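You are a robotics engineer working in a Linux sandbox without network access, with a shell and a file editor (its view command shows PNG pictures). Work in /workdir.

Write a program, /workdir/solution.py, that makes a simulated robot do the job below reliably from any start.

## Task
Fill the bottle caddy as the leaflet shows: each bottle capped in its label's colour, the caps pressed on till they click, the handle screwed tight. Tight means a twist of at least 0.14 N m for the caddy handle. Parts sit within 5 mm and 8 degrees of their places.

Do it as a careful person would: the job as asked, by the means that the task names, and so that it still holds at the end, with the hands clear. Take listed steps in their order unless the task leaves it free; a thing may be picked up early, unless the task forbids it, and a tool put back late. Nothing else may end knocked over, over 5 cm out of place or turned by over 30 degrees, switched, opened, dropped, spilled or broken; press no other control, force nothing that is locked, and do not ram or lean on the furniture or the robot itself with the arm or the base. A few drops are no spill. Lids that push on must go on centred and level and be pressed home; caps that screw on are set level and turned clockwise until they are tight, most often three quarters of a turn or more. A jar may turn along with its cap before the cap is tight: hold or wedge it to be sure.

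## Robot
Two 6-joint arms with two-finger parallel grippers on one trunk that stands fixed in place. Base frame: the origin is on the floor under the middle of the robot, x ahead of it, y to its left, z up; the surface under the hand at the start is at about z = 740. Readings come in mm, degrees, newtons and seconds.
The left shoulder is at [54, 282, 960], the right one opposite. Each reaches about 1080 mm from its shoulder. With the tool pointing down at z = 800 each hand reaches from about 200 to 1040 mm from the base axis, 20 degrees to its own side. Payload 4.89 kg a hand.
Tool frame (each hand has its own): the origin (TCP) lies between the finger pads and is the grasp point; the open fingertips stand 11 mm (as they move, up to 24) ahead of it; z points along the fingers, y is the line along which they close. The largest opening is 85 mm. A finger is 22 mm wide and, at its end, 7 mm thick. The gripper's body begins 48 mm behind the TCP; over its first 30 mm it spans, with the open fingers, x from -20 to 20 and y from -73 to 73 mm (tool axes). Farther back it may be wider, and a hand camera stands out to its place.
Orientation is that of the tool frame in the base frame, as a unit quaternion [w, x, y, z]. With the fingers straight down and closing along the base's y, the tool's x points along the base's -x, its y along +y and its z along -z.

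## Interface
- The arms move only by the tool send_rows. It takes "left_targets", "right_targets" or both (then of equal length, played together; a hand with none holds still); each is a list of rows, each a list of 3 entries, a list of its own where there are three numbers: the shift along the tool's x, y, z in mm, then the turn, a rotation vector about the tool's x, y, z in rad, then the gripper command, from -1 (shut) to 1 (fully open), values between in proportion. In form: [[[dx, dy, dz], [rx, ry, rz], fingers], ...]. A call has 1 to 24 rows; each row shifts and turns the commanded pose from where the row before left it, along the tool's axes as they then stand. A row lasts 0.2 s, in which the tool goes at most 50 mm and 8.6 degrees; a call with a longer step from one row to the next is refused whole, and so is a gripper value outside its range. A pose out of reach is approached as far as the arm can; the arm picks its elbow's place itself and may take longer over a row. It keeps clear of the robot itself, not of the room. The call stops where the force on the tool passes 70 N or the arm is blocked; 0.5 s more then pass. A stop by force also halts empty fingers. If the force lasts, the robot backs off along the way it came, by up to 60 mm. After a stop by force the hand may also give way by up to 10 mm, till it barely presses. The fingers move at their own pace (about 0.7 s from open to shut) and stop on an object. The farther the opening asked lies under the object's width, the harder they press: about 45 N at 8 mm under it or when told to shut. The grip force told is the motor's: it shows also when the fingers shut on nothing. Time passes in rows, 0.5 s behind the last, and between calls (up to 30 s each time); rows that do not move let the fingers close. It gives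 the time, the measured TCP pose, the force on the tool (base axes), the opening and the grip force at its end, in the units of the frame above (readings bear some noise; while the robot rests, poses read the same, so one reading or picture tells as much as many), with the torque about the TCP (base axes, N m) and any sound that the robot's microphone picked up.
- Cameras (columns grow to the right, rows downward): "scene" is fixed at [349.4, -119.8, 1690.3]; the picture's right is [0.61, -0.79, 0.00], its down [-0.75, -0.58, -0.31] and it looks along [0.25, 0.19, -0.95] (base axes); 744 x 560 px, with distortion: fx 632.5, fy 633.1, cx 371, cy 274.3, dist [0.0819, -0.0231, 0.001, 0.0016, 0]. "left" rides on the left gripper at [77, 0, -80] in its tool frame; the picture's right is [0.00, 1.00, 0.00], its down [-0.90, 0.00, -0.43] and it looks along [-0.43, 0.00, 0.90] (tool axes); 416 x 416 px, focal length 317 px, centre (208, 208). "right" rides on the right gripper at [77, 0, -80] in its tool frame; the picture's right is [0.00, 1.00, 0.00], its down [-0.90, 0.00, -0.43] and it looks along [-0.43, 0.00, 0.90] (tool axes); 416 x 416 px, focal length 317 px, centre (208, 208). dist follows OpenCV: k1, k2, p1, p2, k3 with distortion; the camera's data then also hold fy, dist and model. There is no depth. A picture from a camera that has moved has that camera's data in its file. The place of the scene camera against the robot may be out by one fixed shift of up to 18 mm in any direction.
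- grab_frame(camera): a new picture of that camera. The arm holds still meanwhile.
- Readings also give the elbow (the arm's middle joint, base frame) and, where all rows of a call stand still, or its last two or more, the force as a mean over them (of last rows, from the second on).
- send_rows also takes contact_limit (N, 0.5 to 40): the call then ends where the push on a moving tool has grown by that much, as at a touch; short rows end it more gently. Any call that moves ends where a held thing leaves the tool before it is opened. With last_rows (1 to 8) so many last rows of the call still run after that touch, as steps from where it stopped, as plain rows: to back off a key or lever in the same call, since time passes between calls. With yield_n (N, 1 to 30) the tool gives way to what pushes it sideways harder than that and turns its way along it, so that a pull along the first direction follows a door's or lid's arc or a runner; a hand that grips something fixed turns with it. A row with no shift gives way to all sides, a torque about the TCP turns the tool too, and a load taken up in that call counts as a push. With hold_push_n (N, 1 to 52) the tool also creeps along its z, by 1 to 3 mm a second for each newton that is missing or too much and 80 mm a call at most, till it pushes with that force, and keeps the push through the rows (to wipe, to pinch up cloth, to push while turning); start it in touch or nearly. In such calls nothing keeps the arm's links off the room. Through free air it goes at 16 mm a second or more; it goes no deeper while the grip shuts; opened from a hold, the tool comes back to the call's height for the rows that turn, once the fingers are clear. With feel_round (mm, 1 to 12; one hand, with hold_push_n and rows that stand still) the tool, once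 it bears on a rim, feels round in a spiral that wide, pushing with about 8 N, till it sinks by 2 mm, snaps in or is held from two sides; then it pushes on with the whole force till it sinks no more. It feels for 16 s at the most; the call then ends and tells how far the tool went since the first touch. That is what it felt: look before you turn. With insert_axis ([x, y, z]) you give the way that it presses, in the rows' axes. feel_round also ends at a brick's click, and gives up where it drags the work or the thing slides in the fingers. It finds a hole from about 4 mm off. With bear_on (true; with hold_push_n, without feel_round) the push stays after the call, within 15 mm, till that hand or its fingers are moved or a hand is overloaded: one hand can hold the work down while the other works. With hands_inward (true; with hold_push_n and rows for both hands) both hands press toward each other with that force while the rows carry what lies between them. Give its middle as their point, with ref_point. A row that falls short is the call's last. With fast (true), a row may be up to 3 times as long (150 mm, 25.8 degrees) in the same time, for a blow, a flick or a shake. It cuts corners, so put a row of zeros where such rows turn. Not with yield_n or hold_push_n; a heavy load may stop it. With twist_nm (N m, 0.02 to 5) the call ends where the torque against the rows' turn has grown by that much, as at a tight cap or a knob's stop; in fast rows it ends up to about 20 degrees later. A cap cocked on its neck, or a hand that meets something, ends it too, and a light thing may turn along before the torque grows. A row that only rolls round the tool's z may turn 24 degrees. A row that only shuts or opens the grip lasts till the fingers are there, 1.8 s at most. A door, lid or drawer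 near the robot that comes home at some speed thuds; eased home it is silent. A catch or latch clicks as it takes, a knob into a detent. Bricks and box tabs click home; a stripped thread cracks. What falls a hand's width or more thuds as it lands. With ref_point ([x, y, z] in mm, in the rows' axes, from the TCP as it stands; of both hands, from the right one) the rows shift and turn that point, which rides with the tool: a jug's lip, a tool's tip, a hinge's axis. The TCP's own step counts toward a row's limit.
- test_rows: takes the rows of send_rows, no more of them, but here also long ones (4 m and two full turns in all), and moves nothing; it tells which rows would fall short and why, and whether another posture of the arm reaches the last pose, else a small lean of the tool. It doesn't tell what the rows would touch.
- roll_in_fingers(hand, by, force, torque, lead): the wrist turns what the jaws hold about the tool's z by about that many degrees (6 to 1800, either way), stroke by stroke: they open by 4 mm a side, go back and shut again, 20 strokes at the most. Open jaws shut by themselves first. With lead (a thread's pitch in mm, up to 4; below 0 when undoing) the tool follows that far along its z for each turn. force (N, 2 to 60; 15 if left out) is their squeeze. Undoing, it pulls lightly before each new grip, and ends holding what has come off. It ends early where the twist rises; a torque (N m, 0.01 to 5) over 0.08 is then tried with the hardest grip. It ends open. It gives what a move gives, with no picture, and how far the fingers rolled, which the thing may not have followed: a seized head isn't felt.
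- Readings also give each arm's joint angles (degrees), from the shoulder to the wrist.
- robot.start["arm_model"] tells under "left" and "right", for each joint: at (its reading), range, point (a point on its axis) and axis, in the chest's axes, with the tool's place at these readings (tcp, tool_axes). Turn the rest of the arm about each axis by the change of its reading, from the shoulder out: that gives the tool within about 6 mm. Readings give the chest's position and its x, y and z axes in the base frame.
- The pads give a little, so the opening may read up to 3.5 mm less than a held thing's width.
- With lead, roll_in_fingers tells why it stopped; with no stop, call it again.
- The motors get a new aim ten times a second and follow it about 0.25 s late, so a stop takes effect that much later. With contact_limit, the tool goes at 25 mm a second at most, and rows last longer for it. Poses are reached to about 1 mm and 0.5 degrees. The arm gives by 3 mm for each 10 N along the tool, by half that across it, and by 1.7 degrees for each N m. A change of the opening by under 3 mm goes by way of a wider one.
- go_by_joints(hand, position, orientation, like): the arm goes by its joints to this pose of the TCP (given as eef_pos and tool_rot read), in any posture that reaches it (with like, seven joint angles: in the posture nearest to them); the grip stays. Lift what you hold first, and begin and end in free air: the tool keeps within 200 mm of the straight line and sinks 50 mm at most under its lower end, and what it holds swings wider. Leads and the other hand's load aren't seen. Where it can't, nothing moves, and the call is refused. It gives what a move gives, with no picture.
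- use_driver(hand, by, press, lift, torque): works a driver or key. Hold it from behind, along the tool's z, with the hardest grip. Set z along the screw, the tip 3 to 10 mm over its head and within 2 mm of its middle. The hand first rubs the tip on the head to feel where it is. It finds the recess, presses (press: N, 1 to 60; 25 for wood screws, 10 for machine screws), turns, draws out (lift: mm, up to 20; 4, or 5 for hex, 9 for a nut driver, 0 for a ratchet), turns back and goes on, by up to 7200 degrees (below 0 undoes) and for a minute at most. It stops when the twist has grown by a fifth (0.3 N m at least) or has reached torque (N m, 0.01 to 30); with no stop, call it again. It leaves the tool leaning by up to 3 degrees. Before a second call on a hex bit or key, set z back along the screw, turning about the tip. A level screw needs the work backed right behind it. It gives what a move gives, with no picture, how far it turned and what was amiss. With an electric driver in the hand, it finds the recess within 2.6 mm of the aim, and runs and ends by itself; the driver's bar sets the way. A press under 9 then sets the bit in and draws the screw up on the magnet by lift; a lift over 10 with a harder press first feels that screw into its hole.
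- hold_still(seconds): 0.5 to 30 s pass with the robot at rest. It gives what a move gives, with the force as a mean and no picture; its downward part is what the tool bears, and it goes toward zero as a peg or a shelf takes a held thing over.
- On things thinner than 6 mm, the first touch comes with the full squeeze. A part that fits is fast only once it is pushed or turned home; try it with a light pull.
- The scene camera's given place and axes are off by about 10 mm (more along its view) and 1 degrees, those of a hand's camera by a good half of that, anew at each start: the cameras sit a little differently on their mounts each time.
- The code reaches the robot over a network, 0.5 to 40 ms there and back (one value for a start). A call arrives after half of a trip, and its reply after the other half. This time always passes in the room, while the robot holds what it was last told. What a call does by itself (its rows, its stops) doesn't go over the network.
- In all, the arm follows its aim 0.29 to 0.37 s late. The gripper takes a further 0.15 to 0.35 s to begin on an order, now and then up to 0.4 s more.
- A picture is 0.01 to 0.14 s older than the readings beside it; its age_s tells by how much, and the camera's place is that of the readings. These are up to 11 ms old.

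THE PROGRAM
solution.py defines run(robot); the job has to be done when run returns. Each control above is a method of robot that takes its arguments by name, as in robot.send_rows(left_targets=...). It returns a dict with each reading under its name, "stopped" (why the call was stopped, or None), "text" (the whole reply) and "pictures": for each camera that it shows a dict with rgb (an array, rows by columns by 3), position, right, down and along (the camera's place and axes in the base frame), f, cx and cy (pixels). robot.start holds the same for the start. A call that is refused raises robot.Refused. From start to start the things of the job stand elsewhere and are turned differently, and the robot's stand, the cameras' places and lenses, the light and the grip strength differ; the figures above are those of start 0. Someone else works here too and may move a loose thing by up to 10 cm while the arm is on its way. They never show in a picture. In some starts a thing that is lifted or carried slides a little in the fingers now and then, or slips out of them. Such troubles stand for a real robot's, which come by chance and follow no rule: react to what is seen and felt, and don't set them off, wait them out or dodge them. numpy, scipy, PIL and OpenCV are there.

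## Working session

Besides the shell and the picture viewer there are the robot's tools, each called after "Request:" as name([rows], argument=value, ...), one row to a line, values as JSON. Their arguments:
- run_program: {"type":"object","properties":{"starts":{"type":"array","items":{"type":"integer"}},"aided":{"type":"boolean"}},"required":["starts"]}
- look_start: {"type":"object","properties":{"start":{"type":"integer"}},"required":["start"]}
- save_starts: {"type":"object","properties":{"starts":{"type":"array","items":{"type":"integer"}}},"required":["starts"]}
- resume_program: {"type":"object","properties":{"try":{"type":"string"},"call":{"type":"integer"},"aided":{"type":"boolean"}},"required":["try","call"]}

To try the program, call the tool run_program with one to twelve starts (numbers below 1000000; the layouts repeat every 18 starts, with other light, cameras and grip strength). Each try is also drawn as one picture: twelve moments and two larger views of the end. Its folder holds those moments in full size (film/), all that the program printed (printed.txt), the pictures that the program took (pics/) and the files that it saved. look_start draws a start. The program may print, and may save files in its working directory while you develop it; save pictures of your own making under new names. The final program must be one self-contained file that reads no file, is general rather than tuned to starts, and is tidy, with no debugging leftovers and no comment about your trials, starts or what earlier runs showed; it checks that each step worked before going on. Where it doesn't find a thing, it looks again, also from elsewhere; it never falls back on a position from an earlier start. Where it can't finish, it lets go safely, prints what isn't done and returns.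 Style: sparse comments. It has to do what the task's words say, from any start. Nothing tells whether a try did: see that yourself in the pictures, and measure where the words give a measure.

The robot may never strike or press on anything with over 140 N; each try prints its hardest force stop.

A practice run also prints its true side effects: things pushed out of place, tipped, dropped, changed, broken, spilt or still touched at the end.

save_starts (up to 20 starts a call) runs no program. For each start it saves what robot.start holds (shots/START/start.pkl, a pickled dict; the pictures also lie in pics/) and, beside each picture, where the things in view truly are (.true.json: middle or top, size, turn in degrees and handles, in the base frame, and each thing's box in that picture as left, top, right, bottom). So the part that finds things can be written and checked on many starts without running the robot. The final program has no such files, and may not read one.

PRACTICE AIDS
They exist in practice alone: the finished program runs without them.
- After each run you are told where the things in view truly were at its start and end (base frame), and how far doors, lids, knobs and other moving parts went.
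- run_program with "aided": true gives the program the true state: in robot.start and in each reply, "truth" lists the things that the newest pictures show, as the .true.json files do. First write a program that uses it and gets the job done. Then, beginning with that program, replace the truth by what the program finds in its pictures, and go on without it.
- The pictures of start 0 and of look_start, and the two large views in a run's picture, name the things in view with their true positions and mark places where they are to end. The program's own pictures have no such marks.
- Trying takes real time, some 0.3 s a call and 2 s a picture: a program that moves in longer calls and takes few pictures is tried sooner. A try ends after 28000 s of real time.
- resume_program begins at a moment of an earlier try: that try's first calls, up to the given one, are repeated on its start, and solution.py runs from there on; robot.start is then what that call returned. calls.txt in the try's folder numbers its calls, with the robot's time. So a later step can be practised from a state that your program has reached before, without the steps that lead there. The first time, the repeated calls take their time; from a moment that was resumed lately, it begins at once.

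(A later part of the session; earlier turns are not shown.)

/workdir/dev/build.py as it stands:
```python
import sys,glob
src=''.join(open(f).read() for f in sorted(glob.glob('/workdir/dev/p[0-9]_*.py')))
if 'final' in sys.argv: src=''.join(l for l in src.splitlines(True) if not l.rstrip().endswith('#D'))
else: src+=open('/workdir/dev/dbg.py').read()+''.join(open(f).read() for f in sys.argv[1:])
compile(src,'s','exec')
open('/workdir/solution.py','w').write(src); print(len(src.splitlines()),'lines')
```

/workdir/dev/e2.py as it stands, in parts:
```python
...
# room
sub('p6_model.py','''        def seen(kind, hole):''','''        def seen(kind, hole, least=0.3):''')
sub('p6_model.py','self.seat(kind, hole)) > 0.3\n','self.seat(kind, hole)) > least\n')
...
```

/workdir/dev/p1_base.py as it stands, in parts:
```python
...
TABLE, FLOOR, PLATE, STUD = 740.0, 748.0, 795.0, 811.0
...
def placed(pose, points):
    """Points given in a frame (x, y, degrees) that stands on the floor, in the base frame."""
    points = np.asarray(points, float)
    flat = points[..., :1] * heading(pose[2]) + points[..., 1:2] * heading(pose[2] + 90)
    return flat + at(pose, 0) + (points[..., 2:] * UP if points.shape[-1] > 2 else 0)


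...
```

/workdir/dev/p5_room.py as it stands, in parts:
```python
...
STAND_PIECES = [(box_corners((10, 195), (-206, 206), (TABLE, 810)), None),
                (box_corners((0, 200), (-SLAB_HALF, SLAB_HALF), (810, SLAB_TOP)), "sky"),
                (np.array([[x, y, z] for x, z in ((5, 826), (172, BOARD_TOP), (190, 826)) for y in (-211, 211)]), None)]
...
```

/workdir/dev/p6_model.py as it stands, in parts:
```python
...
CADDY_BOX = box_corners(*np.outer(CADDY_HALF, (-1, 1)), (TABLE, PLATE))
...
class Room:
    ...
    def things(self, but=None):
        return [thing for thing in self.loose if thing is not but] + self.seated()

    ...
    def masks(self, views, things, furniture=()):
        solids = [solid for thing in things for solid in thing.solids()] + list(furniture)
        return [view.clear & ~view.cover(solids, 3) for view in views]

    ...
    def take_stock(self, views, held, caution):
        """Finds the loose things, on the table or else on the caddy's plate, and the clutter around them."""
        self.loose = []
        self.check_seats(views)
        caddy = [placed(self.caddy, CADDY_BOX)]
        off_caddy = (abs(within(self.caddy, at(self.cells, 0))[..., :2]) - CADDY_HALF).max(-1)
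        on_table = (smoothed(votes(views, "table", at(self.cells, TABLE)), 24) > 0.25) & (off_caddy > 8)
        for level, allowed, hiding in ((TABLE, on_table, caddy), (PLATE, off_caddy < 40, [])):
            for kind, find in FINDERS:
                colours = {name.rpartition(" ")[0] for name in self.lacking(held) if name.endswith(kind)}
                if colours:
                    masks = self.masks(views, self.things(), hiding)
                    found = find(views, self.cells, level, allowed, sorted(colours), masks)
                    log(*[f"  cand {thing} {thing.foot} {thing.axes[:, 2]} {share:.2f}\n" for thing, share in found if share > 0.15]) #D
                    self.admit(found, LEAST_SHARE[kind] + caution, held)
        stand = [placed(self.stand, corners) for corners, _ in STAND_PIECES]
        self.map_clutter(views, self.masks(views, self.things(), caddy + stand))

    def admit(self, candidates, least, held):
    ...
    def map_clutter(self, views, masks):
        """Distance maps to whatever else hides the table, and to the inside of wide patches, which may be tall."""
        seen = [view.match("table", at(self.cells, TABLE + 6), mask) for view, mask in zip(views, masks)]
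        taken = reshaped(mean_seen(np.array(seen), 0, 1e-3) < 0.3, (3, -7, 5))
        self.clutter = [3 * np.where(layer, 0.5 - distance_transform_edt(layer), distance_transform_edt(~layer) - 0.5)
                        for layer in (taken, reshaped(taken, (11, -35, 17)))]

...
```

```bash
cd /workdir/dev; cat p7_arm.py p8_plan.py
```

```text
# A pose of a hand is x, y, z of the TCP, then yaw, tilt and roll (degrees) away from pointing straight down.
DOWN = np.diag([-1.0, 1.0, -1.0])


class Mishap(Exception):
    """A step did not go as planned; the table has to be looked at again."""


def tool_axes(poses):
    return Rotation.from_euler("ZYX", np.asarray(poses)[..., 3:], degrees=True).as_matrix() @ DOWN


def pose_at(position, yaw=0.0, tilt=0.0):
    return np.array([*position, yaw, tilt, 0.0])


def raised(pose, height):
    return pose + [0, 0, height, 0, 0, 0]


def backed(pose, distance):
    return pose - distance * np.append(tool_axes(pose)[:, 2], [0, 0, 0])


def steps(start, goal, shift, turn):
    """Poses from just after the start to the goal."""
    change = goal - start
    count = np.ceil(max(np.linalg.norm(change[:3]) / shift, abs(change[3:]).sum() / turn, 1))
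    return np.linspace(start, goal, int(count) + 1)[1:]


def skin(xs, ys, zs, spacing=8):
    lines = [np.linspace(low, high, int(np.ceil((high - low) / spacing)) + 1) for low, high in (xs, ys, zs)]
    points = box_corners(*lines)
    return points[((points == points.min(0)) | (points == points.max(0))).any(1)]


@lru_cache
def hand_points(width):
    """Points on the fingers, the gripper's body, the camera and the wrist, in the tool frame."""
    boxes = finger_boxes(width) + [((-54, -31), (-17, 17), (-120, -80)), ((38, 98), (-13, 13), (-115, -80))]
    rings = [(38, z) for z in range(-78, -150, -14)] + [(50, z) for z in range(-150, -301, -25)]
    return np.vstack([skin(*box) for box in boxes] + [radius * ring(24) + z * UP for radius, z in rings])


# Points on the housings of the wrist's first two joints: x outward along the first axis, y along the second.
WRIST_POINTS = np.vstack([48 * ring(14)[:, [2, 0, 1]] + [x, 0, 0] for x in range(-50, 191, 20)]
                         + [48 * ring(14)[:, [0, 2, 1]] + [0, y, 0] for y in range(40, 141, 20)])


def swept(points, poses):
    poses = np.atleast_2d(poses)
    return (poses[:, None, :3] + points @ tool_axes(poses).swapaxes(1, 2)).reshape(-1, 3)


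class Arm:
    """One arm with its gripper and camera. `load` is the held thing in the tool frame, `span` its width there."""

    def __init__(self, robot, name):
        self.robot, self.name = robot, name
        self.shoulder = np.add(robot.start["arm_model"][name]["point"][0], robot.start["chest position"])
        self.side = np.sign(self.shoulder[1])
        self.rest = pose_at((400, 420 * self.side, 1130))
        self.opening, self.load, self.span, self.camera, self.sounds = 85.0, None, 0.0, None, []
        self.note(robot.start)

    def note(self, reply):
        self.reply = reply
        self.axes = Rotation.from_quat(np.roll(self.reading("tool_rot"), -1)).as_matrix()
        self.pose = np.append(self.reading("eef_pos"), Rotation.from_matrix(self.axes @ DOWN).as_euler("ZYX", degrees=True))
        self.sounds += [str(reply["heard"])] if reply.get("heard") else []

    def reading(self, name):
        return self.reply[f"{self.name}_{name}"]

    def held(self):
        return self.load and self.load.carried_by(self.pose[:3], self.axes)

    def wrist(self, poses):
        """For each pose, where the axes of the wrist's first two joints meet, and the two axes."""
        poses = np.atleast_2d(poses)
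        along = tool_axes(poses)[:, :, 2]
        centre = poses[:, :3] - 242 * along
        offset = centre - self.shoulder
        aside = np.arcsin(np.minimum(134 / np.linalg.norm(offset[:, :2], axis=1), 1))
        across = heading(bearing(offset.T) + self.side * np.degrees(aside) + 90)
        link = unit(np.cross(along, across))
        return centre - 100 * link, self.side * across, link

    def reaches(self, poses, farthest=803):
        """Whether the arm reaches all of the poses; upper arm and forearm together measure 817 mm."""
        axes = tool_axes(np.atleast_2d(poses))
        corner, outward, link = self.wrist(poses)
        centre = corner + 100 * link
        off_trunk = (centre[:, 0] > 120) & (np.linalg.norm(centre - self.shoulder * [1, -1, 1], axis=1) > 280)
        stretch = np.linalg.norm(corner + 134 * outward - self.shoulder, axis=1)
        wrist_free = ((link * axes[:, :, 0]).sum(1) < 0.9) & (abs((outward * axes[:, :, 2]).sum(1)) < 0.916)
        return bool(((stretch > 170) & (stretch < farthest) & wrist_free & off_trunk).all())

    def sweep(self, points, poses):
        """Where the points of the hand and those of the wrist are in all of the poses."""
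        corner, outward, link = self.wrist(poses)
        housings = corner[:, None] + WRIST_POINTS @ np.stack([outward, link, np.cross(outward, link)], 1)
        return np.vstack([swept(points, poses), housings.reshape(-1, 3)])

    def go(self, goal, shift=45.0, turn=8.0, **limits):
        """Moves straight to a pose. Tells whether one of the limits ended the move."""
        path = np.vstack([self.pose, steps(self.pose, goal, shift, turn)])
        axes = tool_axes(path)
        rows = [[(axes[k].T @ (path[k + 1, :3] - path[k, :3])).tolist(),
                 Rotation.from_matrix(axes[k].T @ axes[k + 1]).as_rotvec().tolist()] for k in range(len(path) - 1)]
        return any(self.send(rows[first:first + 24], **limits) for first in range(0, len(rows), 24))

    def send(self, rows, **limits):
        rows = [[*row, self.opening / 42.5 - 1] for row in rows]
        self.note(self.robot.send_rows(**{f"{self.name}_targets": rows}, **limits))
        stop = self.reply["stopped"]
        log("   ", self.name[0], self.reply["clock"], self.pose, "F", self.reading("force"), "T", self.reading("wrist_torque"), "w", self.reading("width"), limits or "", stop or "", self.reply.get("heard", "")) #D
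        if self.load and (self.reading("width") < self.span / 2 or "left the tool" in (stop or "")):
            lost, self.load = self.load, None
            raise Mishap(f"the {lost} slipped out of the fingers")
        if stop and not (limits and "asked" in stop):
            raise Mishap(f"the {self.name} arm stopped: {stop}")
        return bool(stop)

    def settle(self, goal, tolerance=0.4):
        """Moves to a pose and works off what is left of the error across the way of approach."""
        self.go(goal, shift=20)
        for _ in range(4):
            if np.linalg.norm((goal - self.pose)[:2]) < tolerance:
                break
            self.go(self.pose + 0.7 * (goal - self.pose))

    def grip(self, opening):
        if opening != self.opening:
            self.opening, self.load = opening, None
            self.send([[[0, 0, 0], [0, 0, 0]]])

    def look(self):
        picture = self.robot.grab_frame(camera=self.name)["pictures"][self.name]
        self.camera = self.camera or Camera(picture, self.pose[:3], self.axes)
        view = View(picture, self.camera, self.pose[:3], self.reading("width"))
        if self.load:
            view.clear &= ~view.cover(self.held().solids(), 3)
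        return view


# For an upright thing: its width between the pads and the height of the fingertips over its foot.
GRIPS = {"bottle": (20, 108), "cap": (28, 6), "handle": (17, 110)}
# For a lying thing: its width, and the places along it that suit standing it up and only moving it.
LYING_GRIPS = {"bottle": (42, (70, 55), (70, 50, 30)), "cap": (28, (16,), (9,)),
               "handle": (15.5, (70, 55), (70, 55, 40, 26, 14))}
Grasp = namedtuple("Grasp", "cost yaw tilt width height")
Plan = namedtuple("Plan", "score arm thing grasp")
SPARE, AMPLE, TIGHT = 14.0, 12.0, 3.0
YAWS, TILTS = range(-120, 121, 15), (0, -8, 8, -15, 15, -22, 22)


def grasp_pose(thing, grasp):
    """The pose that puts the pads on the thing, with their lowest corner no lower than is safe."""
    over_corner = 7 * np.cos(np.radians(grasp.tilt)) + 11 * abs(np.sin(np.radians(grasp.tilt)))
    pad = thing.point(grasp.height + over_corner * thing.upright)
    pad[2] = max(pad[2], thing.ground + 2.5 + over_corner)
    return backed(pose_at(pad, grasp.yaw, grasp.tilt), tip_reach(grasp.width) - 7)


def lifted(pose, thing, distance):
    return backed(pose, distance) if thing.upright else raised(pose, distance)


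def bar_yaws(direction):
    return [yaw for yaw in bearing(direction) + np.array([-180, 0, 180]) if abs(yaw) < 150]


def grasp_options(thing):
    """Grasps, the handiest first. A fallen thing is taken at a slant, so that it can be turned by a quarter."""
    if thing.upright:
        yaws = bar_yaws(thing.axes[:, 0]) if thing.kind == "handle" else YAWS
        return sorted(Grasp(0.2 * abs(tilt) + 0.01 * abs(yaw), yaw, tilt, *GRIPS[thing.kind])
                      for yaw in yaws for tilt in TILTS)
    width, righting, moving = LYING_GRIPS[thing.kind]
    if thing.flipped:
        return sorted(Grasp(0.01 * abs(yaw), yaw, tilt, width, *moving) for yaw in YAWS for tilt in (-45, 45))
    axis = thing.axes[:, 2]
    rise = np.degrees(np.arcsin(axis[2]))
    slants = [(0, 45)] if thing.kind == "cap" else [(0, 40), (1, 32)]
    return sorted(Grasp(cost + 0.45 * rank, yaw, np.sign(heading(yaw) @ axis) * (slant - rise), width, height)
                  for cost, slant in slants + [(6, 12), (6, 0), (6, -12), (7, -24)]
                  for rank, height in enumerate(righting if slant > 30 else moving) for yaw in bar_yaws(axis))


def drop_pose(load, place, yaw):
    """The pose in which the held thing stands at the place, or lies there if this hold cannot stand it up."""
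    tilt, anchor = np.degrees(np.arctan2(load.axes[0, 2], -load.axes[2, 2])), load.foot
    if abs(tilt) > 68:
        tilt, anchor, place = tilt - 90 * np.sign(tilt), load.middle, place + RADII[load.kind] * UP
    pose = pose_at(place, yaw, tilt)
    pose[:3] -= tool_axes(pose) @ anchor
    return pose


def centred(load):
    """The thing as it lies once the fingers have shut on it."""
    axis = unit(load.axes[:, 2] * [1, 0, 1])
    across = np.array([0.0, 1.0, 0.0])
    along_x = abs(load.axes[1, 1]) > abs(load.axes[1, 0])
    first = np.cross(across, axis) if along_x else across
    return Thing(load.kind, load.colour, load.foot * [1, 0, 1], np.stack([first, np.cross(axis, first), axis], 1))


def load_points(load):
    return np.vstack(load.solids())[::4]


def over(pose, points, level):
    """The pose, raised if need be till none of the points is under the level."""
    return raised(pose, max(level - swept(points, pose)[:, 2].min(), 0))


def approach_gap(room, arm, thing, grasp, things):
    """Room for the open fingers on their way to the grasp; none if the arm does not reach."""
    way = [backed(grasp_pose(thing, grasp), distance) for distance in (0, 15, 30, 50, 75, 100, 130)]
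    return room.gap(arm.sweep(hand_points(grasp.width + SPARE), way), things, AMPLE) if arm.reaches(way) else -np.inf


def plan_drop(room, arm, load, width, goal, things):
    """Score and yaw of the best way to set the load down at the goal, with room to stand it up if it lies there."""
    fingers, best = hand_points(width + SPARE), (-np.inf, None)
    for yaw in sorted(YAWS, key=abs):
        pose = drop_pose(load, goal, yaw)
        way = [pose, raised(pose, 25), raised(pose, 60), backed(pose, 25), backed(pose, 60)]
        if best[0] < AMPLE - 0.01 * abs(yaw) and arm.reaches(way + [raised(pose, ABOVE_ALL - goal[2])]):
            gap = room.gap(arm.sweep(fingers, way), things, AMPLE)
            there = load.carried_by(pose[:3], tool_axes(pose))
            if not there.upright:
                righting = [grasp for grasp in grasp_options(there) if grasp.cost < 1]
                gap = min(gap, TIGHT + 1 + max(0, *(approach_gap(room, arm, there, grasp, things) for grasp in righting)))
            if gap - 0.01 * abs(yaw) > best[0]:
                best = (gap - 0.01 * abs(yaw), yaw)
    return best


def plan_move(room, arm, thing, goal, things, level_only=False, least=TIGHT):
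    """The best grasp with which the arm can take the thing to the goal; None if there is too little room."""
    failed = [yaw for foot, yaw in room.failures if np.linalg.norm(foot - thing.foot) < 10]
    best, drops = None, {}
    for grasp in grasp_options(thing):
        if best and best.score >= AMPLE - grasp.cost:
            break
        pose, hold = grasp_pose(thing, grasp), (grasp.tilt, grasp.height)
        load = thing.relative_to(pose[:3], tool_axes(pose))
        lift = [lifted(pose, thing, distance) for distance in ((72,) if room.holds(thing) else (30, 50, 72))]
        if (level_only and grasp.tilt) or not arm.reaches(over(lift[-1], load_points(load), ABOVE_ALL)):
            continue
        gap = approach_gap(room, arm, thing, grasp, things)
        if gap > least:
            if hold not in drops:
                drops[hold] = plan_drop(room, arm, load, grasp.width, goal, things)[0]
            gap = min(gap, drops[hold] + 2)
            if thing.upright:
                gap = min(gap, room.gap(swept(load_points(load), lift), things, AMPLE) + 6)
            score = gap - grasp.cost - 6 * sum(abs(yaw - grasp.yaw) < 40 for yaw in failed)
            if drops[hold] > TIGHT and gap > least and (not best or score > best.score):
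                best = Plan(score, arm, thing, grasp)
    return best


def best_plan(room, arms, things, goal, **demands):
    plans = [plan_move(room, arm, thing, goal, room.things(thing), **demands) for thing in things for arm in arms]
    return max(filter(None, plans), default=None,
               key=lambda plan: plan.score + 0.003 * plan.arm.side * (plan.thing.foot[1] + goal[1] / 2))


def free_spots(room, thing):
    """Places on the open table before the caddy, the roomiest first."""
    spots = at(grid(room.centre - [200, 0, 0], (70, 220), 10), TABLE).reshape(-1, 3)
    others = [other.point(z) for other in room.things(thing) for z in (0, HEIGHTS[other.kind])]
    others = np.array(others + [place for place, _ in room.failures] + [UP])
    space = np.minimum.reduce([np.linalg.norm((spots[:, None] - others)[..., :2], axis=-1).min(1),
                               room.clutter_distance(0, spots) + 15,
                               block_distances(within(room.caddy, spots), *BOUNDS["caddy"][0]) + 15])
    detour = np.linalg.norm(spots - thing.foot, axis=1) + abs(spots[:, 1])
    score = np.minimum(space, 110 if thing.upright else 220) - 0.04 * detour
    return [spots[index] for index in peaks(np.where(space > 45, score + 50, 0), spots, 0, 60)][:4]


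def plan_route(room, arm, goal):
    """The lowest clear way for the hand and its load, as a list of poses."""
    points = np.vstack([hand_points(arm.span), load_points(arm.load)]) if arm.load else hand_points(arm.opening)
    front = np.array([room.centre[0] if room.clutter else np.inf, *[np.inf] * 5])
    things, best = room.things(), (-np.inf, None)
    for level in np.arange(PLATE + 15 if arm.load else ABOVE_ALL, ABOVE_ALL + 31, 30):
        first, last = over(arm.pose, points, level), over(goal, points, level)
        out, back = np.minimum(first, front), np.minimum(last, front)
        for corners in ([first, last], [first, out, last], [first, back, last], [first, out, back, last]):
            way = np.vstack([first] + [steps(*leg, 14, 10) for leg in zip(corners, corners[1:])])
            gap = room.gap(arm.sweep(points, way), things, 15) - 100 * (not arm.reaches(way, 812))
            if gap >= 14.5:
                return corners + [goal]
            best = max(best, (gap, corners), key=lambda option: option[0])
    log("  tight route", best[0]) if best[0] != -85 else None #D
    return best[1] + [goal]
```

```bash
cd /workdir/dev; cat p9_job.py; cat dbg.py; cat t39.py; cat exp3.py
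```

```text
# Where the cameras look from, for the left hand: x and y from the caddy, z, yaw and tilt.
CLOSE_LOOKS = [(-70, -30, 960, 0, -22), (0, 0, 950, -60, 0), (20, 40, 990, 0, 15), (0, 0, 950, 60, 0)]
SURVEYS = [[(-90, 10, 1130, 0, 0), (20, 30, 1010, 0, 12), (50, 120, 1100, 20, 0), (90, 270, 1100, 0, 0),
            (-80, 260, 1080, 0, 0), (-240, 230, 1080, 0, 0), (-240, 50, 1080, 0, 0)],
           [(0, -20, 1000, 70, 0), (40, 80, 1000, -70, 10), (60, 300, 1050, -30, -15), (-20, 200, 1020, 80, 0),
            (-160, 330, 1050, -60, 0), (-300, 260, 1080, 40, 15), (-160, 120, 1020, -70, 0), (-280, 80, 1080, 0, 20)]]
# The same from the robot's middle, for finding the caddy.
FIRST_LOOKS = [(560, 10, 1130, 0, 0), (620, 120, 1150, 0, -8), (480, 60, 1150, 30, 0), (620, -80, 1150, -30, -8)]
CLICK, TIGHT_TWIST, STILL_THERE = "snap", 0.2, 0.22


class Stuck(Exception):
    """The job cannot be taken any further."""


class Job:
    def __init__(self, robot):
        self.room = Room()
        self.arms = [Arm(robot, "right"), Arm(robot, "left")]
        self.setbacks = Counter()

    def travel(self, arm, goal):
        for other in self.arms:
            if other is not arm and goal is not arm.rest:
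                self.park(other)
        for pose in plan_route(self.room, arm, goal):
            limits = {"contact_limit": 8} if pose is goal else {}
            if abs(pose - arm.pose).max() > 3 and arm.go(pose, shift=30 if arm.load else 45, **limits):
                raise Mishap(f"the {arm.name} hand met something on its way down")

    def park(self, arm):
        if abs(arm.pose - arm.rest).max() > 10:
            self.travel(arm, arm.rest)

    def look_from(self, arm, place, centre):
        x, y, z, yaw, tilt = place
        pose = pose_at((centre[0] + x, centre[1] + arm.side * y, z), arm.side * yaw, tilt)
        self.travel(arm, over(pose, load_points(arm.load), ABOVE_ALL + 30) if arm.load else pose)
        return arm.look()

    def calibrate(self, arm):
        """Finds the caddy, and from several views of it how the camera sits on the hand."""
        for place in FIRST_LOOKS:
            views = [self.look_from(arm, place, (0, 0))]
            caddy, score = spot_caddy(views, views[0].on_level(views[0].centre, PLATE))
            if score < 0.7:
                continue
            caddy, _ = fit_caddy(views, caddy, (8, 5, 3))
            views += [self.look_from(arm, close, caddy) for close in CLOSE_LOOKS]
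            caddy, _ = fit_caddy(views, caddy, (16, 12, 8, 5, 3), calibrate=True)
            arm.camera.tint = np.median([view.tint for view in views], 0)
            for view in views:
                view.balance()
            caddy, share = fit_caddy(views, caddy, (3, 2, 2), calibrate=True)
            log("calibrated", arm.name, caddy, round(share, 2), arm.camera.error) #D
            if share > 0.45:
                self.room.caddy = self.room.centre = caddy
                return views
            arm.camera = None
        raise Stuck("the caddy was not found")

    def survey(self, views):
        """Looks over the whole table, and again from other places if something is not found."""
        room, found = self.room, False
        for places, caution in zip(SURVEYS, (0.08, 0.0)):
            for arm in sorted(self.arms, key=lambda arm: -abs(arm.pose - arm.rest).max()):
                views = views + [self.look_from(arm, place, room.centre) for place in places]
            if room.colours is None:
                room.stand = find_stand(views, room.centre)
                room.colours = None if room.stand is None else read_leaflet(views, room.stand)
                room.cells = grid(room.centre - [60, 0, 0], (380, 500), 3)
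                log("stand", room.stand, room.colours) #D
            found = room.colours is not None and room.follow_caddy(views)
            if found:
                held = [arm.load for arm in self.arms if arm.load]
                room.take_stock(views, held, caution)
                log("survey", [view.k for view in views], "lacking", dict(room.lacking(held))) #D
                if not room.lacking(held):
                    return
        if not found:
            raise Stuck("the caddy was not found" if room.colours else "the leaflet could not be read")

    def look(self, arm):
        """A picture on the way, checked against what is known of the table. Each alarm is followed up once."""
        view = arm.look()
        gone = self.room.missing_from(view)
        news = f"the {gone} is no longer where it was"
        if gone and not self.setbacks[news]:
            raise Mishap(news)
        return view

    def sight(self, arm, thing):
        """Corrects the thing's place from a close picture, unless it is hidden. Gives the picture if it is clear."""
        view = self.look(arm)
        found, share = refine([view], thing, reaches=(12, 7, 4, 2))
        log("  seen", found.foot - thing.foot, round(share, 2), round(bearing(found.axes[:, 0]) - bearing(thing.axes[:, 0]), 1), self.room.in_sight(view, thing)) #D
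        if share > 0.6 or self.room.in_sight(view, thing):
            if share < STILL_THERE:
                raise Mishap(f"the {thing} is not where it was")
            thing.foot, thing.axes = found.foot, found.axes
        return view if share > 0.6 else None

    def take(self, plan):
        """Grips and lifts a thing, unless it proves to be a cap that is the other way up. Tells whether it did."""
        _, arm, thing, grasp = plan
        log("take", thing, thing.foot, arm.name, grasp_pose(thing, grasp), round(plan.score, 1)) #D
        arm.grip(grasp.width + SPARE)
        self.travel(arm, backed(grasp_pose(thing, grasp), 75 if thing.upright and thing.kind != "cap" else 130))
        view = self.sight(arm, thing)
        if view and thing.kind == "cap" and wrong_way_up([view], thing):
            self.count_setback(f"it is not clear which way up the {thing} is", 6)
            self.room.loose[self.room.loose.index(thing)] = thing.turned_over()
            log("  other way up") #D
            return False
        touched = arm.go(backed(grasp_pose(thing, grasp), 24), shift=10, contact_limit=6)
        if not touched:
            if thing.upright:
                self.sight(arm, thing)
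            arm.settle(backed(grasp_pose(thing, grasp), 24), 1.0)
            touched = arm.go(grasp_pose(thing, grasp), shift=5, contact_limit=4)
        if not touched:
            if thing.upright:
                self.sight(arm, thing)
            arm.grip(0)
        if touched or abs(arm.reading("width") - grasp.width + 1) > 3:
            self.room.failures.append((thing.foot, grasp.yaw))
            arm.grip(grasp.width + SPARE)
            raise Mishap(f"the fingers did not close squarely on the {thing}")
        arm.load, arm.span = centred(thing.relative_to(arm.pose[:3], arm.axes)), grasp.width
        self.room.loose.remove(thing)
        arm.go(lifted(arm.pose, thing, 72), shift=12)
        return True

    def carry(self, arm, goal, height):
        """Brings the load over the goal, the right way up. Gives the hand's yaw."""
        yaw = plan_drop(self.room, arm, arm.load, arm.span, goal, self.room.things())[1]
        if yaw is None:
            raise Mishap(f"the {arm.load} cannot be brought to its place as it is held")
        self.travel(arm, drop_pose(arm.load, goal + height * UP, yaw))
        return yaw

    def lower(self, arm, goal, yaw, start, force, shift):
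        """Lowers the load from a height over the goal till it touches; gives the distance that is left."""
        arm.settle(drop_pose(arm.load, goal + start * UP, yaw))
        arm.go(drop_pose(arm.load, goal - 5 * UP, yaw), shift=shift, contact_limit=force)
        return np.linalg.norm((arm.pose - drop_pose(arm.load, goal, yaw))[:3])

    def release(self, arm):
        arm.grip(arm.span + SPARE)
        arm.go(backed(arm.pose, 60), shift=15)

    def set_down(self, arm, spot):
        """Puts the load on the table."""
        yaw = self.carry(arm, spot, 75)
        touched = arm.go(drop_pose(arm.load, spot + 20 * UP, yaw), shift=10, contact_limit=4)
        if touched or self.lower(arm, spot, yaw, 15, 2, 2) > 12:
            self.room.failures.append((spot, yaw))
            raise Mishap(f"the {arm.load} does not come down on the table")
        thing = arm.held()
        if thing.upright:
            thing.foot[2], thing.axes = TABLE, turned(bearing(thing.axes[:, 0]))
        else:
            thing.foot[2], thing.axes = TABLE + RADII[thing.kind], leaning(bearing(thing.axes[:, 2]), 0)
        self.room.loose.append(thing)
        self.release(arm)

    def empty_hands(self):
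        room = self.room
        for arm in self.arms:
            if arm.load:
                spots = free_spots(room, arm.held())
                if not spots:
                    raise Stuck(f"there is no free place for the {arm.load}")
                scores = [plan_drop(room, arm, arm.load, arm.span, spot, room.things())[0] for spot in spots]
                self.set_down(arm, spots[np.argmax(scores)])

    def plan_aside(self, thing, **demands):
        """The best plan to move the thing to a free place, with that place."""
        room = self.room
        options = [(best_plan(room, self.arms, [thing], spot, **demands), spot) for spot in free_spots(room, thing)]
        return max((option for option in options if option[0]), key=lambda option: round(option[0].score), default=None)

    def plan_clearing(self, thing):
        """Plans to move a neighbour that keeps the hands from the thing."""
        room, spots = self.room, free_spots(self.room, thing)[:1]
        near = sorted((other for other in room.loose if other is not thing),
                      key=lambda other: np.linalg.norm((other.middle - thing.foot)[:2]))
        for count, neighbour in enumerate(near[:4], 1):
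            rest = [other for other in room.things(thing) if other not in near[:count]]
            if any(plan_move(room, arm, thing, spot, rest) for arm in self.arms for spot in spots):
                return self.plan_aside(neighbour)
        return None

    def set_aside(self, thing):
        """Moves the thing to a free place, or else a neighbour; at worst, feels for a grasp with no room to spare."""
        self.count_setback(f"the {thing} cannot be brought to its place", 8)
        choice = self.plan_aside(thing)
        if not choice and self.room.holds(thing):
            self.room.unseat_beside(thing)
        choice = choice or self.plan_clearing(thing) or self.plan_aside(thing, least=-4)
        if not choice:
            raise Stuck(f"the {thing} cannot be reached")
        plan, spot = choice
        if self.take(plan):
            self.set_down(plan.arm, spot)

    def insert_bottle(self, arm, hole):
        goal = self.room.seat("bottle", hole).foot
        for _ in range(2):
            yaw = self.carry(arm, goal, PLATE - FLOOR + 22)
            self.look(arm)
            if self.lower(arm, goal, yaw, PLATE - FLOOR + 14, 6, 5) < 20:
                return
        raise Mishap(f"the {arm.load} does not go into its hole")

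    def press_cap(self, arm, hole):
        expected = self.room.seat("bottle", hole)
        for _ in range(2):
            yaw = self.carry(arm, self.room.seat("cap", hole).foot, 68)
            bottle, share = refine([self.look(arm)], expected, reaches=(8, 4, 2))
            log("  neck", bottle.foot - expected.foot, round(share, 2)) #D
            if share < STILL_THERE:
                raise Mishap(f"the {expected} is not in its hole")
            arm.sounds = []
            if self.lower(arm, at(bottle.foot, SEAT_LEVELS["cap"]), yaw, 28, 4, 2) < 8:
                arm.go(raised(arm.pose, -10), shift=2, contact_limit=15)
            if CLICK in str(arm.sounds):
                return
        raise Mishap(f"the {arm.load} does not click on")

    def screw_handle(self, arm, _):
        stud, start = at(self.room.caddy, STUD), self.room.caddy[2] + 96
        self.carry(arm, stud, 70)
        self.look(arm)
        self.lower(arm, stud - 3 * UP, start, 19, 3, 2)
        handle, arm.load = arm.load, None
        self.half_turn(arm, stud, start, handle.foot * [1, 1, 0])
        if not self.resists_pull(arm):
            arm.load = handle
            raise Mishap("the handle does not catch on its thread")
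        for _ in range(15):
            arm.grip(85)
            arm.send([[[0, 0, 0], [0, 0, np.radians(-20)]]] * 9)
            arm.settle(pose_at(at(stud, SEAT_LEVELS["handle"] + 133), arm.pose[3]), 0.7)
            arm.grip(0)
            if self.half_turn(arm, stud, start, np.zeros(3)):
                return
        raise Stuck("the handle does not get tight")

    def half_turn(self, arm, stud, start, offset):
        """Turns the handle, which sits at an offset in the hand, clockwise. Tells whether it got tight."""
        for turn in (60, 120, 180):
            pose = pose_at(at(stud, arm.pose[2]), start - turn)
            pose[:3] -= tool_axes(pose) @ offset
            if arm.go(pose, turn=7.6, hold_push_n=5, twist_nm=0.16) and self.tighten(arm):
                return True
        return False

    def tighten(self, arm):
        """Turns on in small steps till the twist stays well over what counts as tight."""
        firm = 0
        for _ in range(25):
            arm.send([[[0, 0, 0], [0, 0, np.radians(1.2)]]])
            twist = arm.reading("wrist_torque")[2]
            firm = firm + 1 if twist > TIGHT_TWIST else 0
            if firm >= 5 or twist > 0.35:
                return True
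        return False

    def resists_pull(self, arm):
        for _ in range(12):
            arm.send([[[0, 0, -0.7], [0, 0, 0]]])
            if arm.reading("force")[2] < -2.5:
                return True
        return False

    def hemmed_in(self):
        """A cap that could not be taken once the bottles stand in the caddy."""
        room = self.room
        later = [room.seat("bottle", hole) for hole in range(len(HOLES))]
        for cap in room.loose:
            if cap.kind == "cap" and cap.upright and (abs(within(room.caddy, cap.foot)[:2]) < CADDY_HALF + 80).all():
                goal = at(room.caddy - [200, 0, 0], TABLE)
                plans = [plan_move(room, arm, cap, goal, later) for arm in self.arms]
                if all(plan is None or plan.score < 8 for plan in plans):
                    return cap
        return None

    def fit(self, plan, hole):
        """Takes a thing to its seat, makes it fast and looks at it there."""
        arm, kind = plan.arm, plan.thing.kind
        if not self.take(plan):
            return
        {"bottle": self.insert_bottle, "cap": self.press_cap, "handle": self.screw_handle}[kind](arm, hole)
        self.room.done.add((kind, hole))
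        self.release(arm)
        view = self.look(arm)
        log("  placed", round(float(top_match([view], self.room.seat(kind, hole))), 2)) #D
        if not top_match([view], self.room.seat(kind, hole)) > 0.3:
            raise Mishap(f"the {plan.thing} is not seen in its place")

    def step(self):
        """Does the next thing in the leaflet's order. Tells whether there was anything that could be done."""
        room = self.room
        kind = next((kind for kind in PIECES if room.open_seats(kind)), None)
        if kind is None:
            return False
        awkward = next(filter(room.holds, room.loose), None) or (None if room.done else self.hemmed_in())
        for hole in [] if awkward else room.open_seats(kind):
            seat = room.seat(kind, hole)
            things = [thing for thing in room.loose if str(thing) == str(seat)]
            upright = [thing for thing in things if thing.upright]
            plan = best_plan(room, self.arms, upright, seat.foot, level_only=kind == "handle")
            if plan:
                self.fit(plan, hole)
                return True
            awkward = awkward or next(iter(things), None)
        if awkward:
            self.set_aside(awkward)
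        return bool(awkward)

    def count_setback(self, what, limit):
        self.setbacks[what] += 1
        if self.setbacks[what] > limit:
            raise Stuck(what)

    def back_off(self):
        """Draws the hands straight out from between the things; one that holds nothing opens first."""
        for arm in self.arms:
            if arm.pose[2] < ABOVE_ALL + 45:
                if not arm.load:
                    arm.grip(max(arm.opening, arm.span + SPARE))
                arm.go(backed(arm.pose, max(ABOVE_ALL + 25 - arm.pose[2], 60)), shift=20)

    def work(self):
        """Works in rounds, each begun with a look over the table, till such a look leaves nothing to do."""
        views = [view for arm in self.arms for view in self.calibrate(arm)]
        for _ in range(15):
            try:
                self.back_off()
                self.survey(views)
                self.empty_hands()
                if not self.step():
                    return
                while self.step():
                    pass
            except Mishap as mishap:
                self.count_setback(str(mishap), 3)
                print(f"Looking again: {mishap}.")
            views = []

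    def withdraw(self):
        self.back_off()
        self.empty_hands()
        for arm in self.arms:
            self.park(arm)

    def report(self):
        room = self.room
        if room.colours is None:
            return "Not done: all of the bottles, the caps and the handle."
        left = [str(room.seat(kind, hole)) for kind in PIECES for hole in room.open_seats(kind)]
        return f"Not done: {', '.join(left)}." if left else "The caddy is filled, capped and has its handle."


def run(robot):
    job = Job(robot)
    for stage in (job.work, job.withdraw):
        try:
            stage()
        except (Stuck, Mishap, robot.Refused) as reason:
            print(f"Stopped: {reason}.")
    print(job.report())


# ---- development wrapper ----
import pickle, time, traceback, builtins
np.set_printoptions(precision=1, suppress=True, linewidth=220)
LOG, TAPE = [], []
def log(*a):
    LOG.append(" ".join(str(x) for x in a))
def print(*a):
    log("##", *a); builtins.print(*a)
class Taped:
    def __init__(s, robot):
        s.robot, s.start, s.Refused = robot, robot.start, robot.Refused
        TAPE.append(("start", {}, robot.start))
    def __getattr__(s, name):
        def call(**kw):
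            r = getattr(s.robot, name)(**kw)
            TAPE.append((name, kw, r))
            if name == "grab_frame": log("    pic", len(TAPE) - 1)
            elif len(TAPE) % 10 == 0: log("    #", len(TAPE) - 1)
            return r
        return call
plain_look = Arm.look
def tagged_look(arm):
    view = plain_look(arm); view.k = len(TAPE) - 1
    return view
Arm.look = tagged_look
real_run = run
def run(robot):
    t = time.time()
    try:
        real_run(Taped(robot))
    except Exception:
        print(traceback.format_exc()[-900:])
    finally:
        log("real", time.time() - t, "cpu", time.process_time())
        open("log.txt", "w").write("\n".join(LOG))
        pickle.dump(TAPE, open("tape.pkl", "wb"))
from t35 import *
import types
def job_for(run,r):
    T=pickle.load(open(f'/workdir/runs/{run}/tape.pkl','rb')); j=Job(types.SimpleNamespace(start=T[0][2])); j.room=r
    for a in j.arms: a.pose=a.rest.copy(); a.axes=tool_axes(a.pose)
    def take(plan): print('   take',plan.thing,plan.thing.foot,plan.arm.name,grasp_pose(plan.thing,plan.grasp),round(plan.score,1),plan.grasp.height); return False
    j.take=take; return j
for a in sys.argv[1:]:
    run,n=a.split(':'); r,V=list(surveys(run))[int(n)]
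    h.VERB[0]=0; r.take_stock(V,[],0.08 if len(V)<26 else 0); print(a,len(V),len(r.done),dict(r.lacking([])),[(str(t),t.foot,t.axes[:,2]) for t in r.loose if not t.upright or r.holds(t)])
    j=job_for(run,r); t=time.time()
    try:
        if run.endswith('50'): j.set_aside([t for t in r.loose if not t.upright][0])
        else: j.step()
    except Stuck as e: print('   stuck',e)
    print('   ',round(time.time()-t,1),'s',len(r.done))

import random
plain_fit_bottle, plain_fit_cap = Job.insert_bottle, Job.press_cap
COUNT, RNG = Counter(), random.Random()
def dropping(kind, plain, height):
    def wrapped(job, arm, hole):
        if not COUNT:
            RNG.seed(int(job.room.caddy[0] * 100)); COUNT["bottle"], COUNT["cap"] = RNG.randint(1, 6), RNG.randint(1, 6)
        COUNT[kind] -= 1
        if COUNT[kind] == 0:
            goal = job.room.seat(kind, hole).foot
            yaw = plan_drop(job.room, arm, arm.load, arm.span, goal, job.room.things())[1]
            goal = goal + RNG.uniform(30, 70) * unit(at(arm.pose[:3] - goal, 0))
            pose = drop_pose(arm.load, goal + height * UP, yaw)
            if job.room.gap(swept(load_points(arm.load), pose), job.room.things(), 15) < 8:
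                pose = over(pose, load_points(arm.load), ABOVE_ALL)
            job.travel(arm, pose)
            print("exp drop", arm.load, within(job.room.caddy, arm.held().foot))
            arm.grip(60)
            raise Mishap("exp " + kind)
        plain(job, arm, hole)
    return wrapped
Job.insert_bottle, Job.press_cap = dropping("bottle", plain_fit_bottle, 69), dropping("cap", plain_fit_cap, 68)
```

```bash
cd /workdir/dev; cat ed.py; python3 - <<'E'
s=open('p6_model.py').read()
a='''        caddy = [placed(self.caddy, CADDY_BOX)]
'''
b='''        furniture = [placed(self.caddy, CADDY_BOX)] + [placed(self.stand, corners) for corners, _ in STAND_PIECES]
'''
assert a in s; s=s.replace(a,b)
s=s.replace("((TABLE, on_table, caddy), (PLATE","((TABLE, on_table, furniture), (PLATE")
a='''        stand = [placed(self.stand, corners) for corners, _ in STAND_PIECES]
        self.map_clutter(views, self.masks(views, self.things(), caddy + stand))
'''
assert a in s; s=s.replace(a,'''        self.map_clutter(views, self.masks(views, self.things(), furniture))
''')
open('p6_model.py','w').write(s)
E
python3 build.py; cat h.py t35.py; timeout 500 python3 t39.py 018_start63:1; ls /workdir/runs
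```

```text
def sub(f,a,b,n=1):
    s=open(f).read(); assert s.count(a)>=1,(f,a[:60]); open(f,'w').write(s.replace(a,b) if n==0 else s.replace(a,b,n))
def cut(f,a,b,new=''):
    s=open(f).read(); i=s.index(a); j=s.index(b,i) if b else len(s); open(f,'w').write(s[:i]+new+s[j:]); return s[i:j]
1535 lines
import sys,pickle,glob,os
sys.path.insert(0,'/workdir')
src=''.join(open(f).read() for f in sorted(glob.glob('/workdir/dev/p[0-9]_*.py')))
exec(compile(src,'all','exec'))
VERB=[0]
def log(*a):
    if VERB[0]: print(*a)
from sv import sv,montage
np.set_printoptions(precision=2,suppress=True,linewidth=200)
def Q(q): return Rotation.from_quat([q[1],q[2],q[3],q[0]]).as_matrix()
def mkviews(S,cams=None):
    cams={} if cams is None else cams; V=[]
    for s in S:
        h=s['cam']; r=s['read']
        if h=='scene': continue
        if h not in cams: cams[h]=Camera(s,np.array(r[h+'_eef_pos']),Q(r[h+'_tool_rot']))
        v=View(s,cams[h],r[h+'_eef_pos'],r[h+'_width']); v.tag=s['tag']; v.hand=h; v.truth=s.get('truth'); V.append(v)
    return V,cams
def show(v,pts=None,mask=None,k=1):
    im=v.rgb.copy()
    if mask is not None:
        e=cv2.morphologyEx(mask.astype(np.uint8),cv2.MORPH_GRADIENT,np.ones((2,2),np.uint8))>0; im[e]=(255,0,255)
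    if k>1: im=cv2.resize(im,None,fx=k,fy=k,interpolation=cv2.INTER_CUBIC)
    if pts is not None:
        for p in (v.project(np.asarray(pts,float).reshape(-1,3))+.5)*k-.5:
            if np.all(abs(p)<5000): cv2.circle(im,tuple(np.round(p*16).astype(int)),16,(0,255,255),-1,cv2.LINE_AA,4)
    return np.ascontiguousarray(im[::-1,::-1])
CAL=pickle.load(open('/workdir/dev/cal.pkl','rb')) if os.path.exists('/workdir/dev/cal.pkl') else {}
def loaded(i):
    V,c=mkviews(sv(i))
    for h in c: c[h].error=CAL[i,h][1]; c[h].tint=np.median([v.tint for v in V if v.hand==h][1:6],0)
    for v in V: v.aim(); v.balance()
    T={}
    for v in V:
        for t in v.truth: T[t['name']+str(t['centre'])]=t
    return V,CAL[i,'right'][0],list(T.values())
LAB={'small vinegar bottle':'green','small soy sauce bottle':'red','small fish sauce bottle':'blue','small cooking oil bottle':'yellow'}
def scatter(D,fn,ax=(0,1),lim=((-2,2),(-2.2,2)),S=1100):
    im=np.full((S,S,3),255,np.uint8)
    f=lambda x,y:(int((x-lim[0][0])/(lim[0][1]-lim[0][0])*S),int(S-(y-lim[1][0])/(lim[1][1]-lim[1][0])*S))
    st=.5 if lim[0][1]-lim[0][0]>2 else .1
    for g in np.arange(-3,3,st):
        cv2.line(im,f(g,-9),f(g,9),(220,)*3 if abs(g)>1e-6 else (0,0,0)); cv2.line(im,f(-9,g),f(9,g),(220,)*3 if abs(g)>1e-6 else (0,0,0))
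    for k,(n,(d,col)) in enumerate(D.items()):
        for p in np.array(d):
            if np.isfinite(p).all(): cv2.circle(im,f(p[ax[0]],p[ax[1]]),1,col,-1)
        cv2.putText(im,n,(10,20+20*k),0,.6,col,2)
    cv2.imwrite(fn,im[...,::-1])
def old(r,ks=None):
    S=[s for s in pickle.load(open(f'/workdir/runs/{r}_start0/shots.pkl','rb'))]
    S=[S[k] for k in ks] if ks else S
    V0,c=mkviews(sv(0))
    for h in c: c[h].error=CAL[0,h][1]; c[h].tint=np.median([v.tint for v in V0 if v.hand==h][1:6],0)
    return mkviews(S,c)[0]
def overlay(v,pieces,centre,half=70,k=4,reach=2,clear=None):
    im=cv2.resize(v.rgb,None,fx=k,fy=k,interpolation=cv2.INTER_CUBIC)
    im=np.clip(im*(190/np.percentile(v.rgb,80)),0,255).astype(np.uint8)
    P=lambda p:tuple(np.round(((p+.5)*k-.5)*16).astype(int))
    for index,w,n,e,seen in trace(v,pieces,reach,v.clear if clear is None else clear):
        for p,q,s in zip(w@v.project(pieces[index][0]),e,seen):
            cv2.circle(im,P(p),14,(0,255,255) if s else (255,0,255),-1,cv2.LINE_AA,4)
            if s: cv2.line(im,P(p),P(q),(255,0,0),1,cv2.LINE_AA,4)
    c=(v.project(centre)*k).astype(int); im=cv2.copyMakeBorder(im,*[half*k*2]*4,cv2.BORDER_CONSTANT)
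    c=np.clip(c,-half*k,(416+half)*k)+half*k*2
    return np.ascontiguousarray(im[c[1]-half*k:c[1]+half*k,c[0]-half*k:c[0]+half*k][::-1,::-1])
from tape import *
import time,h
def surveys(run):
    view,L,T,cad=tape(run); st=[l for l in L if l.startswith('stand')][-1]; done=set()
    for l in L:
        w=l.split()
        if l.startswith('caddy'): done=set(); cads=nums(l.replace('float64',''))
        if l.startswith('  seat') and w[3]=='True': done.add((w[1],None if w[2]=='None' else int(w[2])))
        if l.startswith('survey'):
            r=Room(); r.centre=cad; r.caddy=cads[:3] if cads[3]>cads[7] else cads[4:7]; r.stand=nums(st)[:3]; r.colours=re.findall(r"'(\w+)'",st); r.cells=grid(cad-[60,0,0],(380,500),3); r.done=set(done)
            yield r,[view(int(k)) for k in nums(l[:l.index(']')])]
if __name__=='__main__':
  for run in sys.argv[1:]:
    for r,V in list(surveys(run))[:3]:
        r.take_stock(V,[],.08); off=(abs(within(r.caddy,at(r.cells,0))[...,:2])-CADDY_HALF).max(-1); o=[]; t=time.time()
        for kind,find in FINDERS:
            if not r.open_seats(kind): continue
            F=[(t,s) for t,s in find(V,r.cells,PLATE,off<40,list(COLOURS),r.masks(V,r.things())) if r.supports(t) and all(np.linalg.norm(t.middle-x.middle)>18 for x in r.things())]
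            if F: t_,s=max(F,key=lambda f:f[1]); o.append(f'{find.__name__} {t_} {within(r.caddy,t_.foot).round()} {t_.axes[2,2]:.1f} {s:.2f}')
        print(run[-2:],len(r.done),dict(r.lacking([])),o,round(time.time()-t))
018_start63:1 40 0 {} [('handle', array([ 484.63, -222.53,  748.6 ]), array([-0.42, -0.91, -0.01]))]
   take green bottle [465.63 129.47 740.  ] left [465.63 129.47 871.65   0.     0.     0.  ] 12.0 108
    0.6 s 0
002_start1
003_start0
004_start0
005_start0
006_start0
007_start0
008_start0
009_start0
010_start0
011_start0
011_start1
011_start2
011_start3
011_start4
011_start5
011_start6
011_start7
011_start8
012_start10
012_start11
012_start12
012_start13
012_start14
012_start15
012_start16
012_start17
012_start9
013_start0
013_start3
014_start19
014_start20
014_start22
014_start23
014_start24
014_start25
014_start27
014_start29
014_start30
014_start31
014_start32
014_start34
015_start22
015_start3
016_start22
016_start25
016_start30
016_start34
017_start26
017_start28
017_start33
017_start35
017_start36
017_start37
017_start38
017_start43
017_start45
017_start47
017_start48
017_start52
018_start46
018_start49
018_start50
018_start51
018_start53
018_start58
018_start59
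018_start63
```

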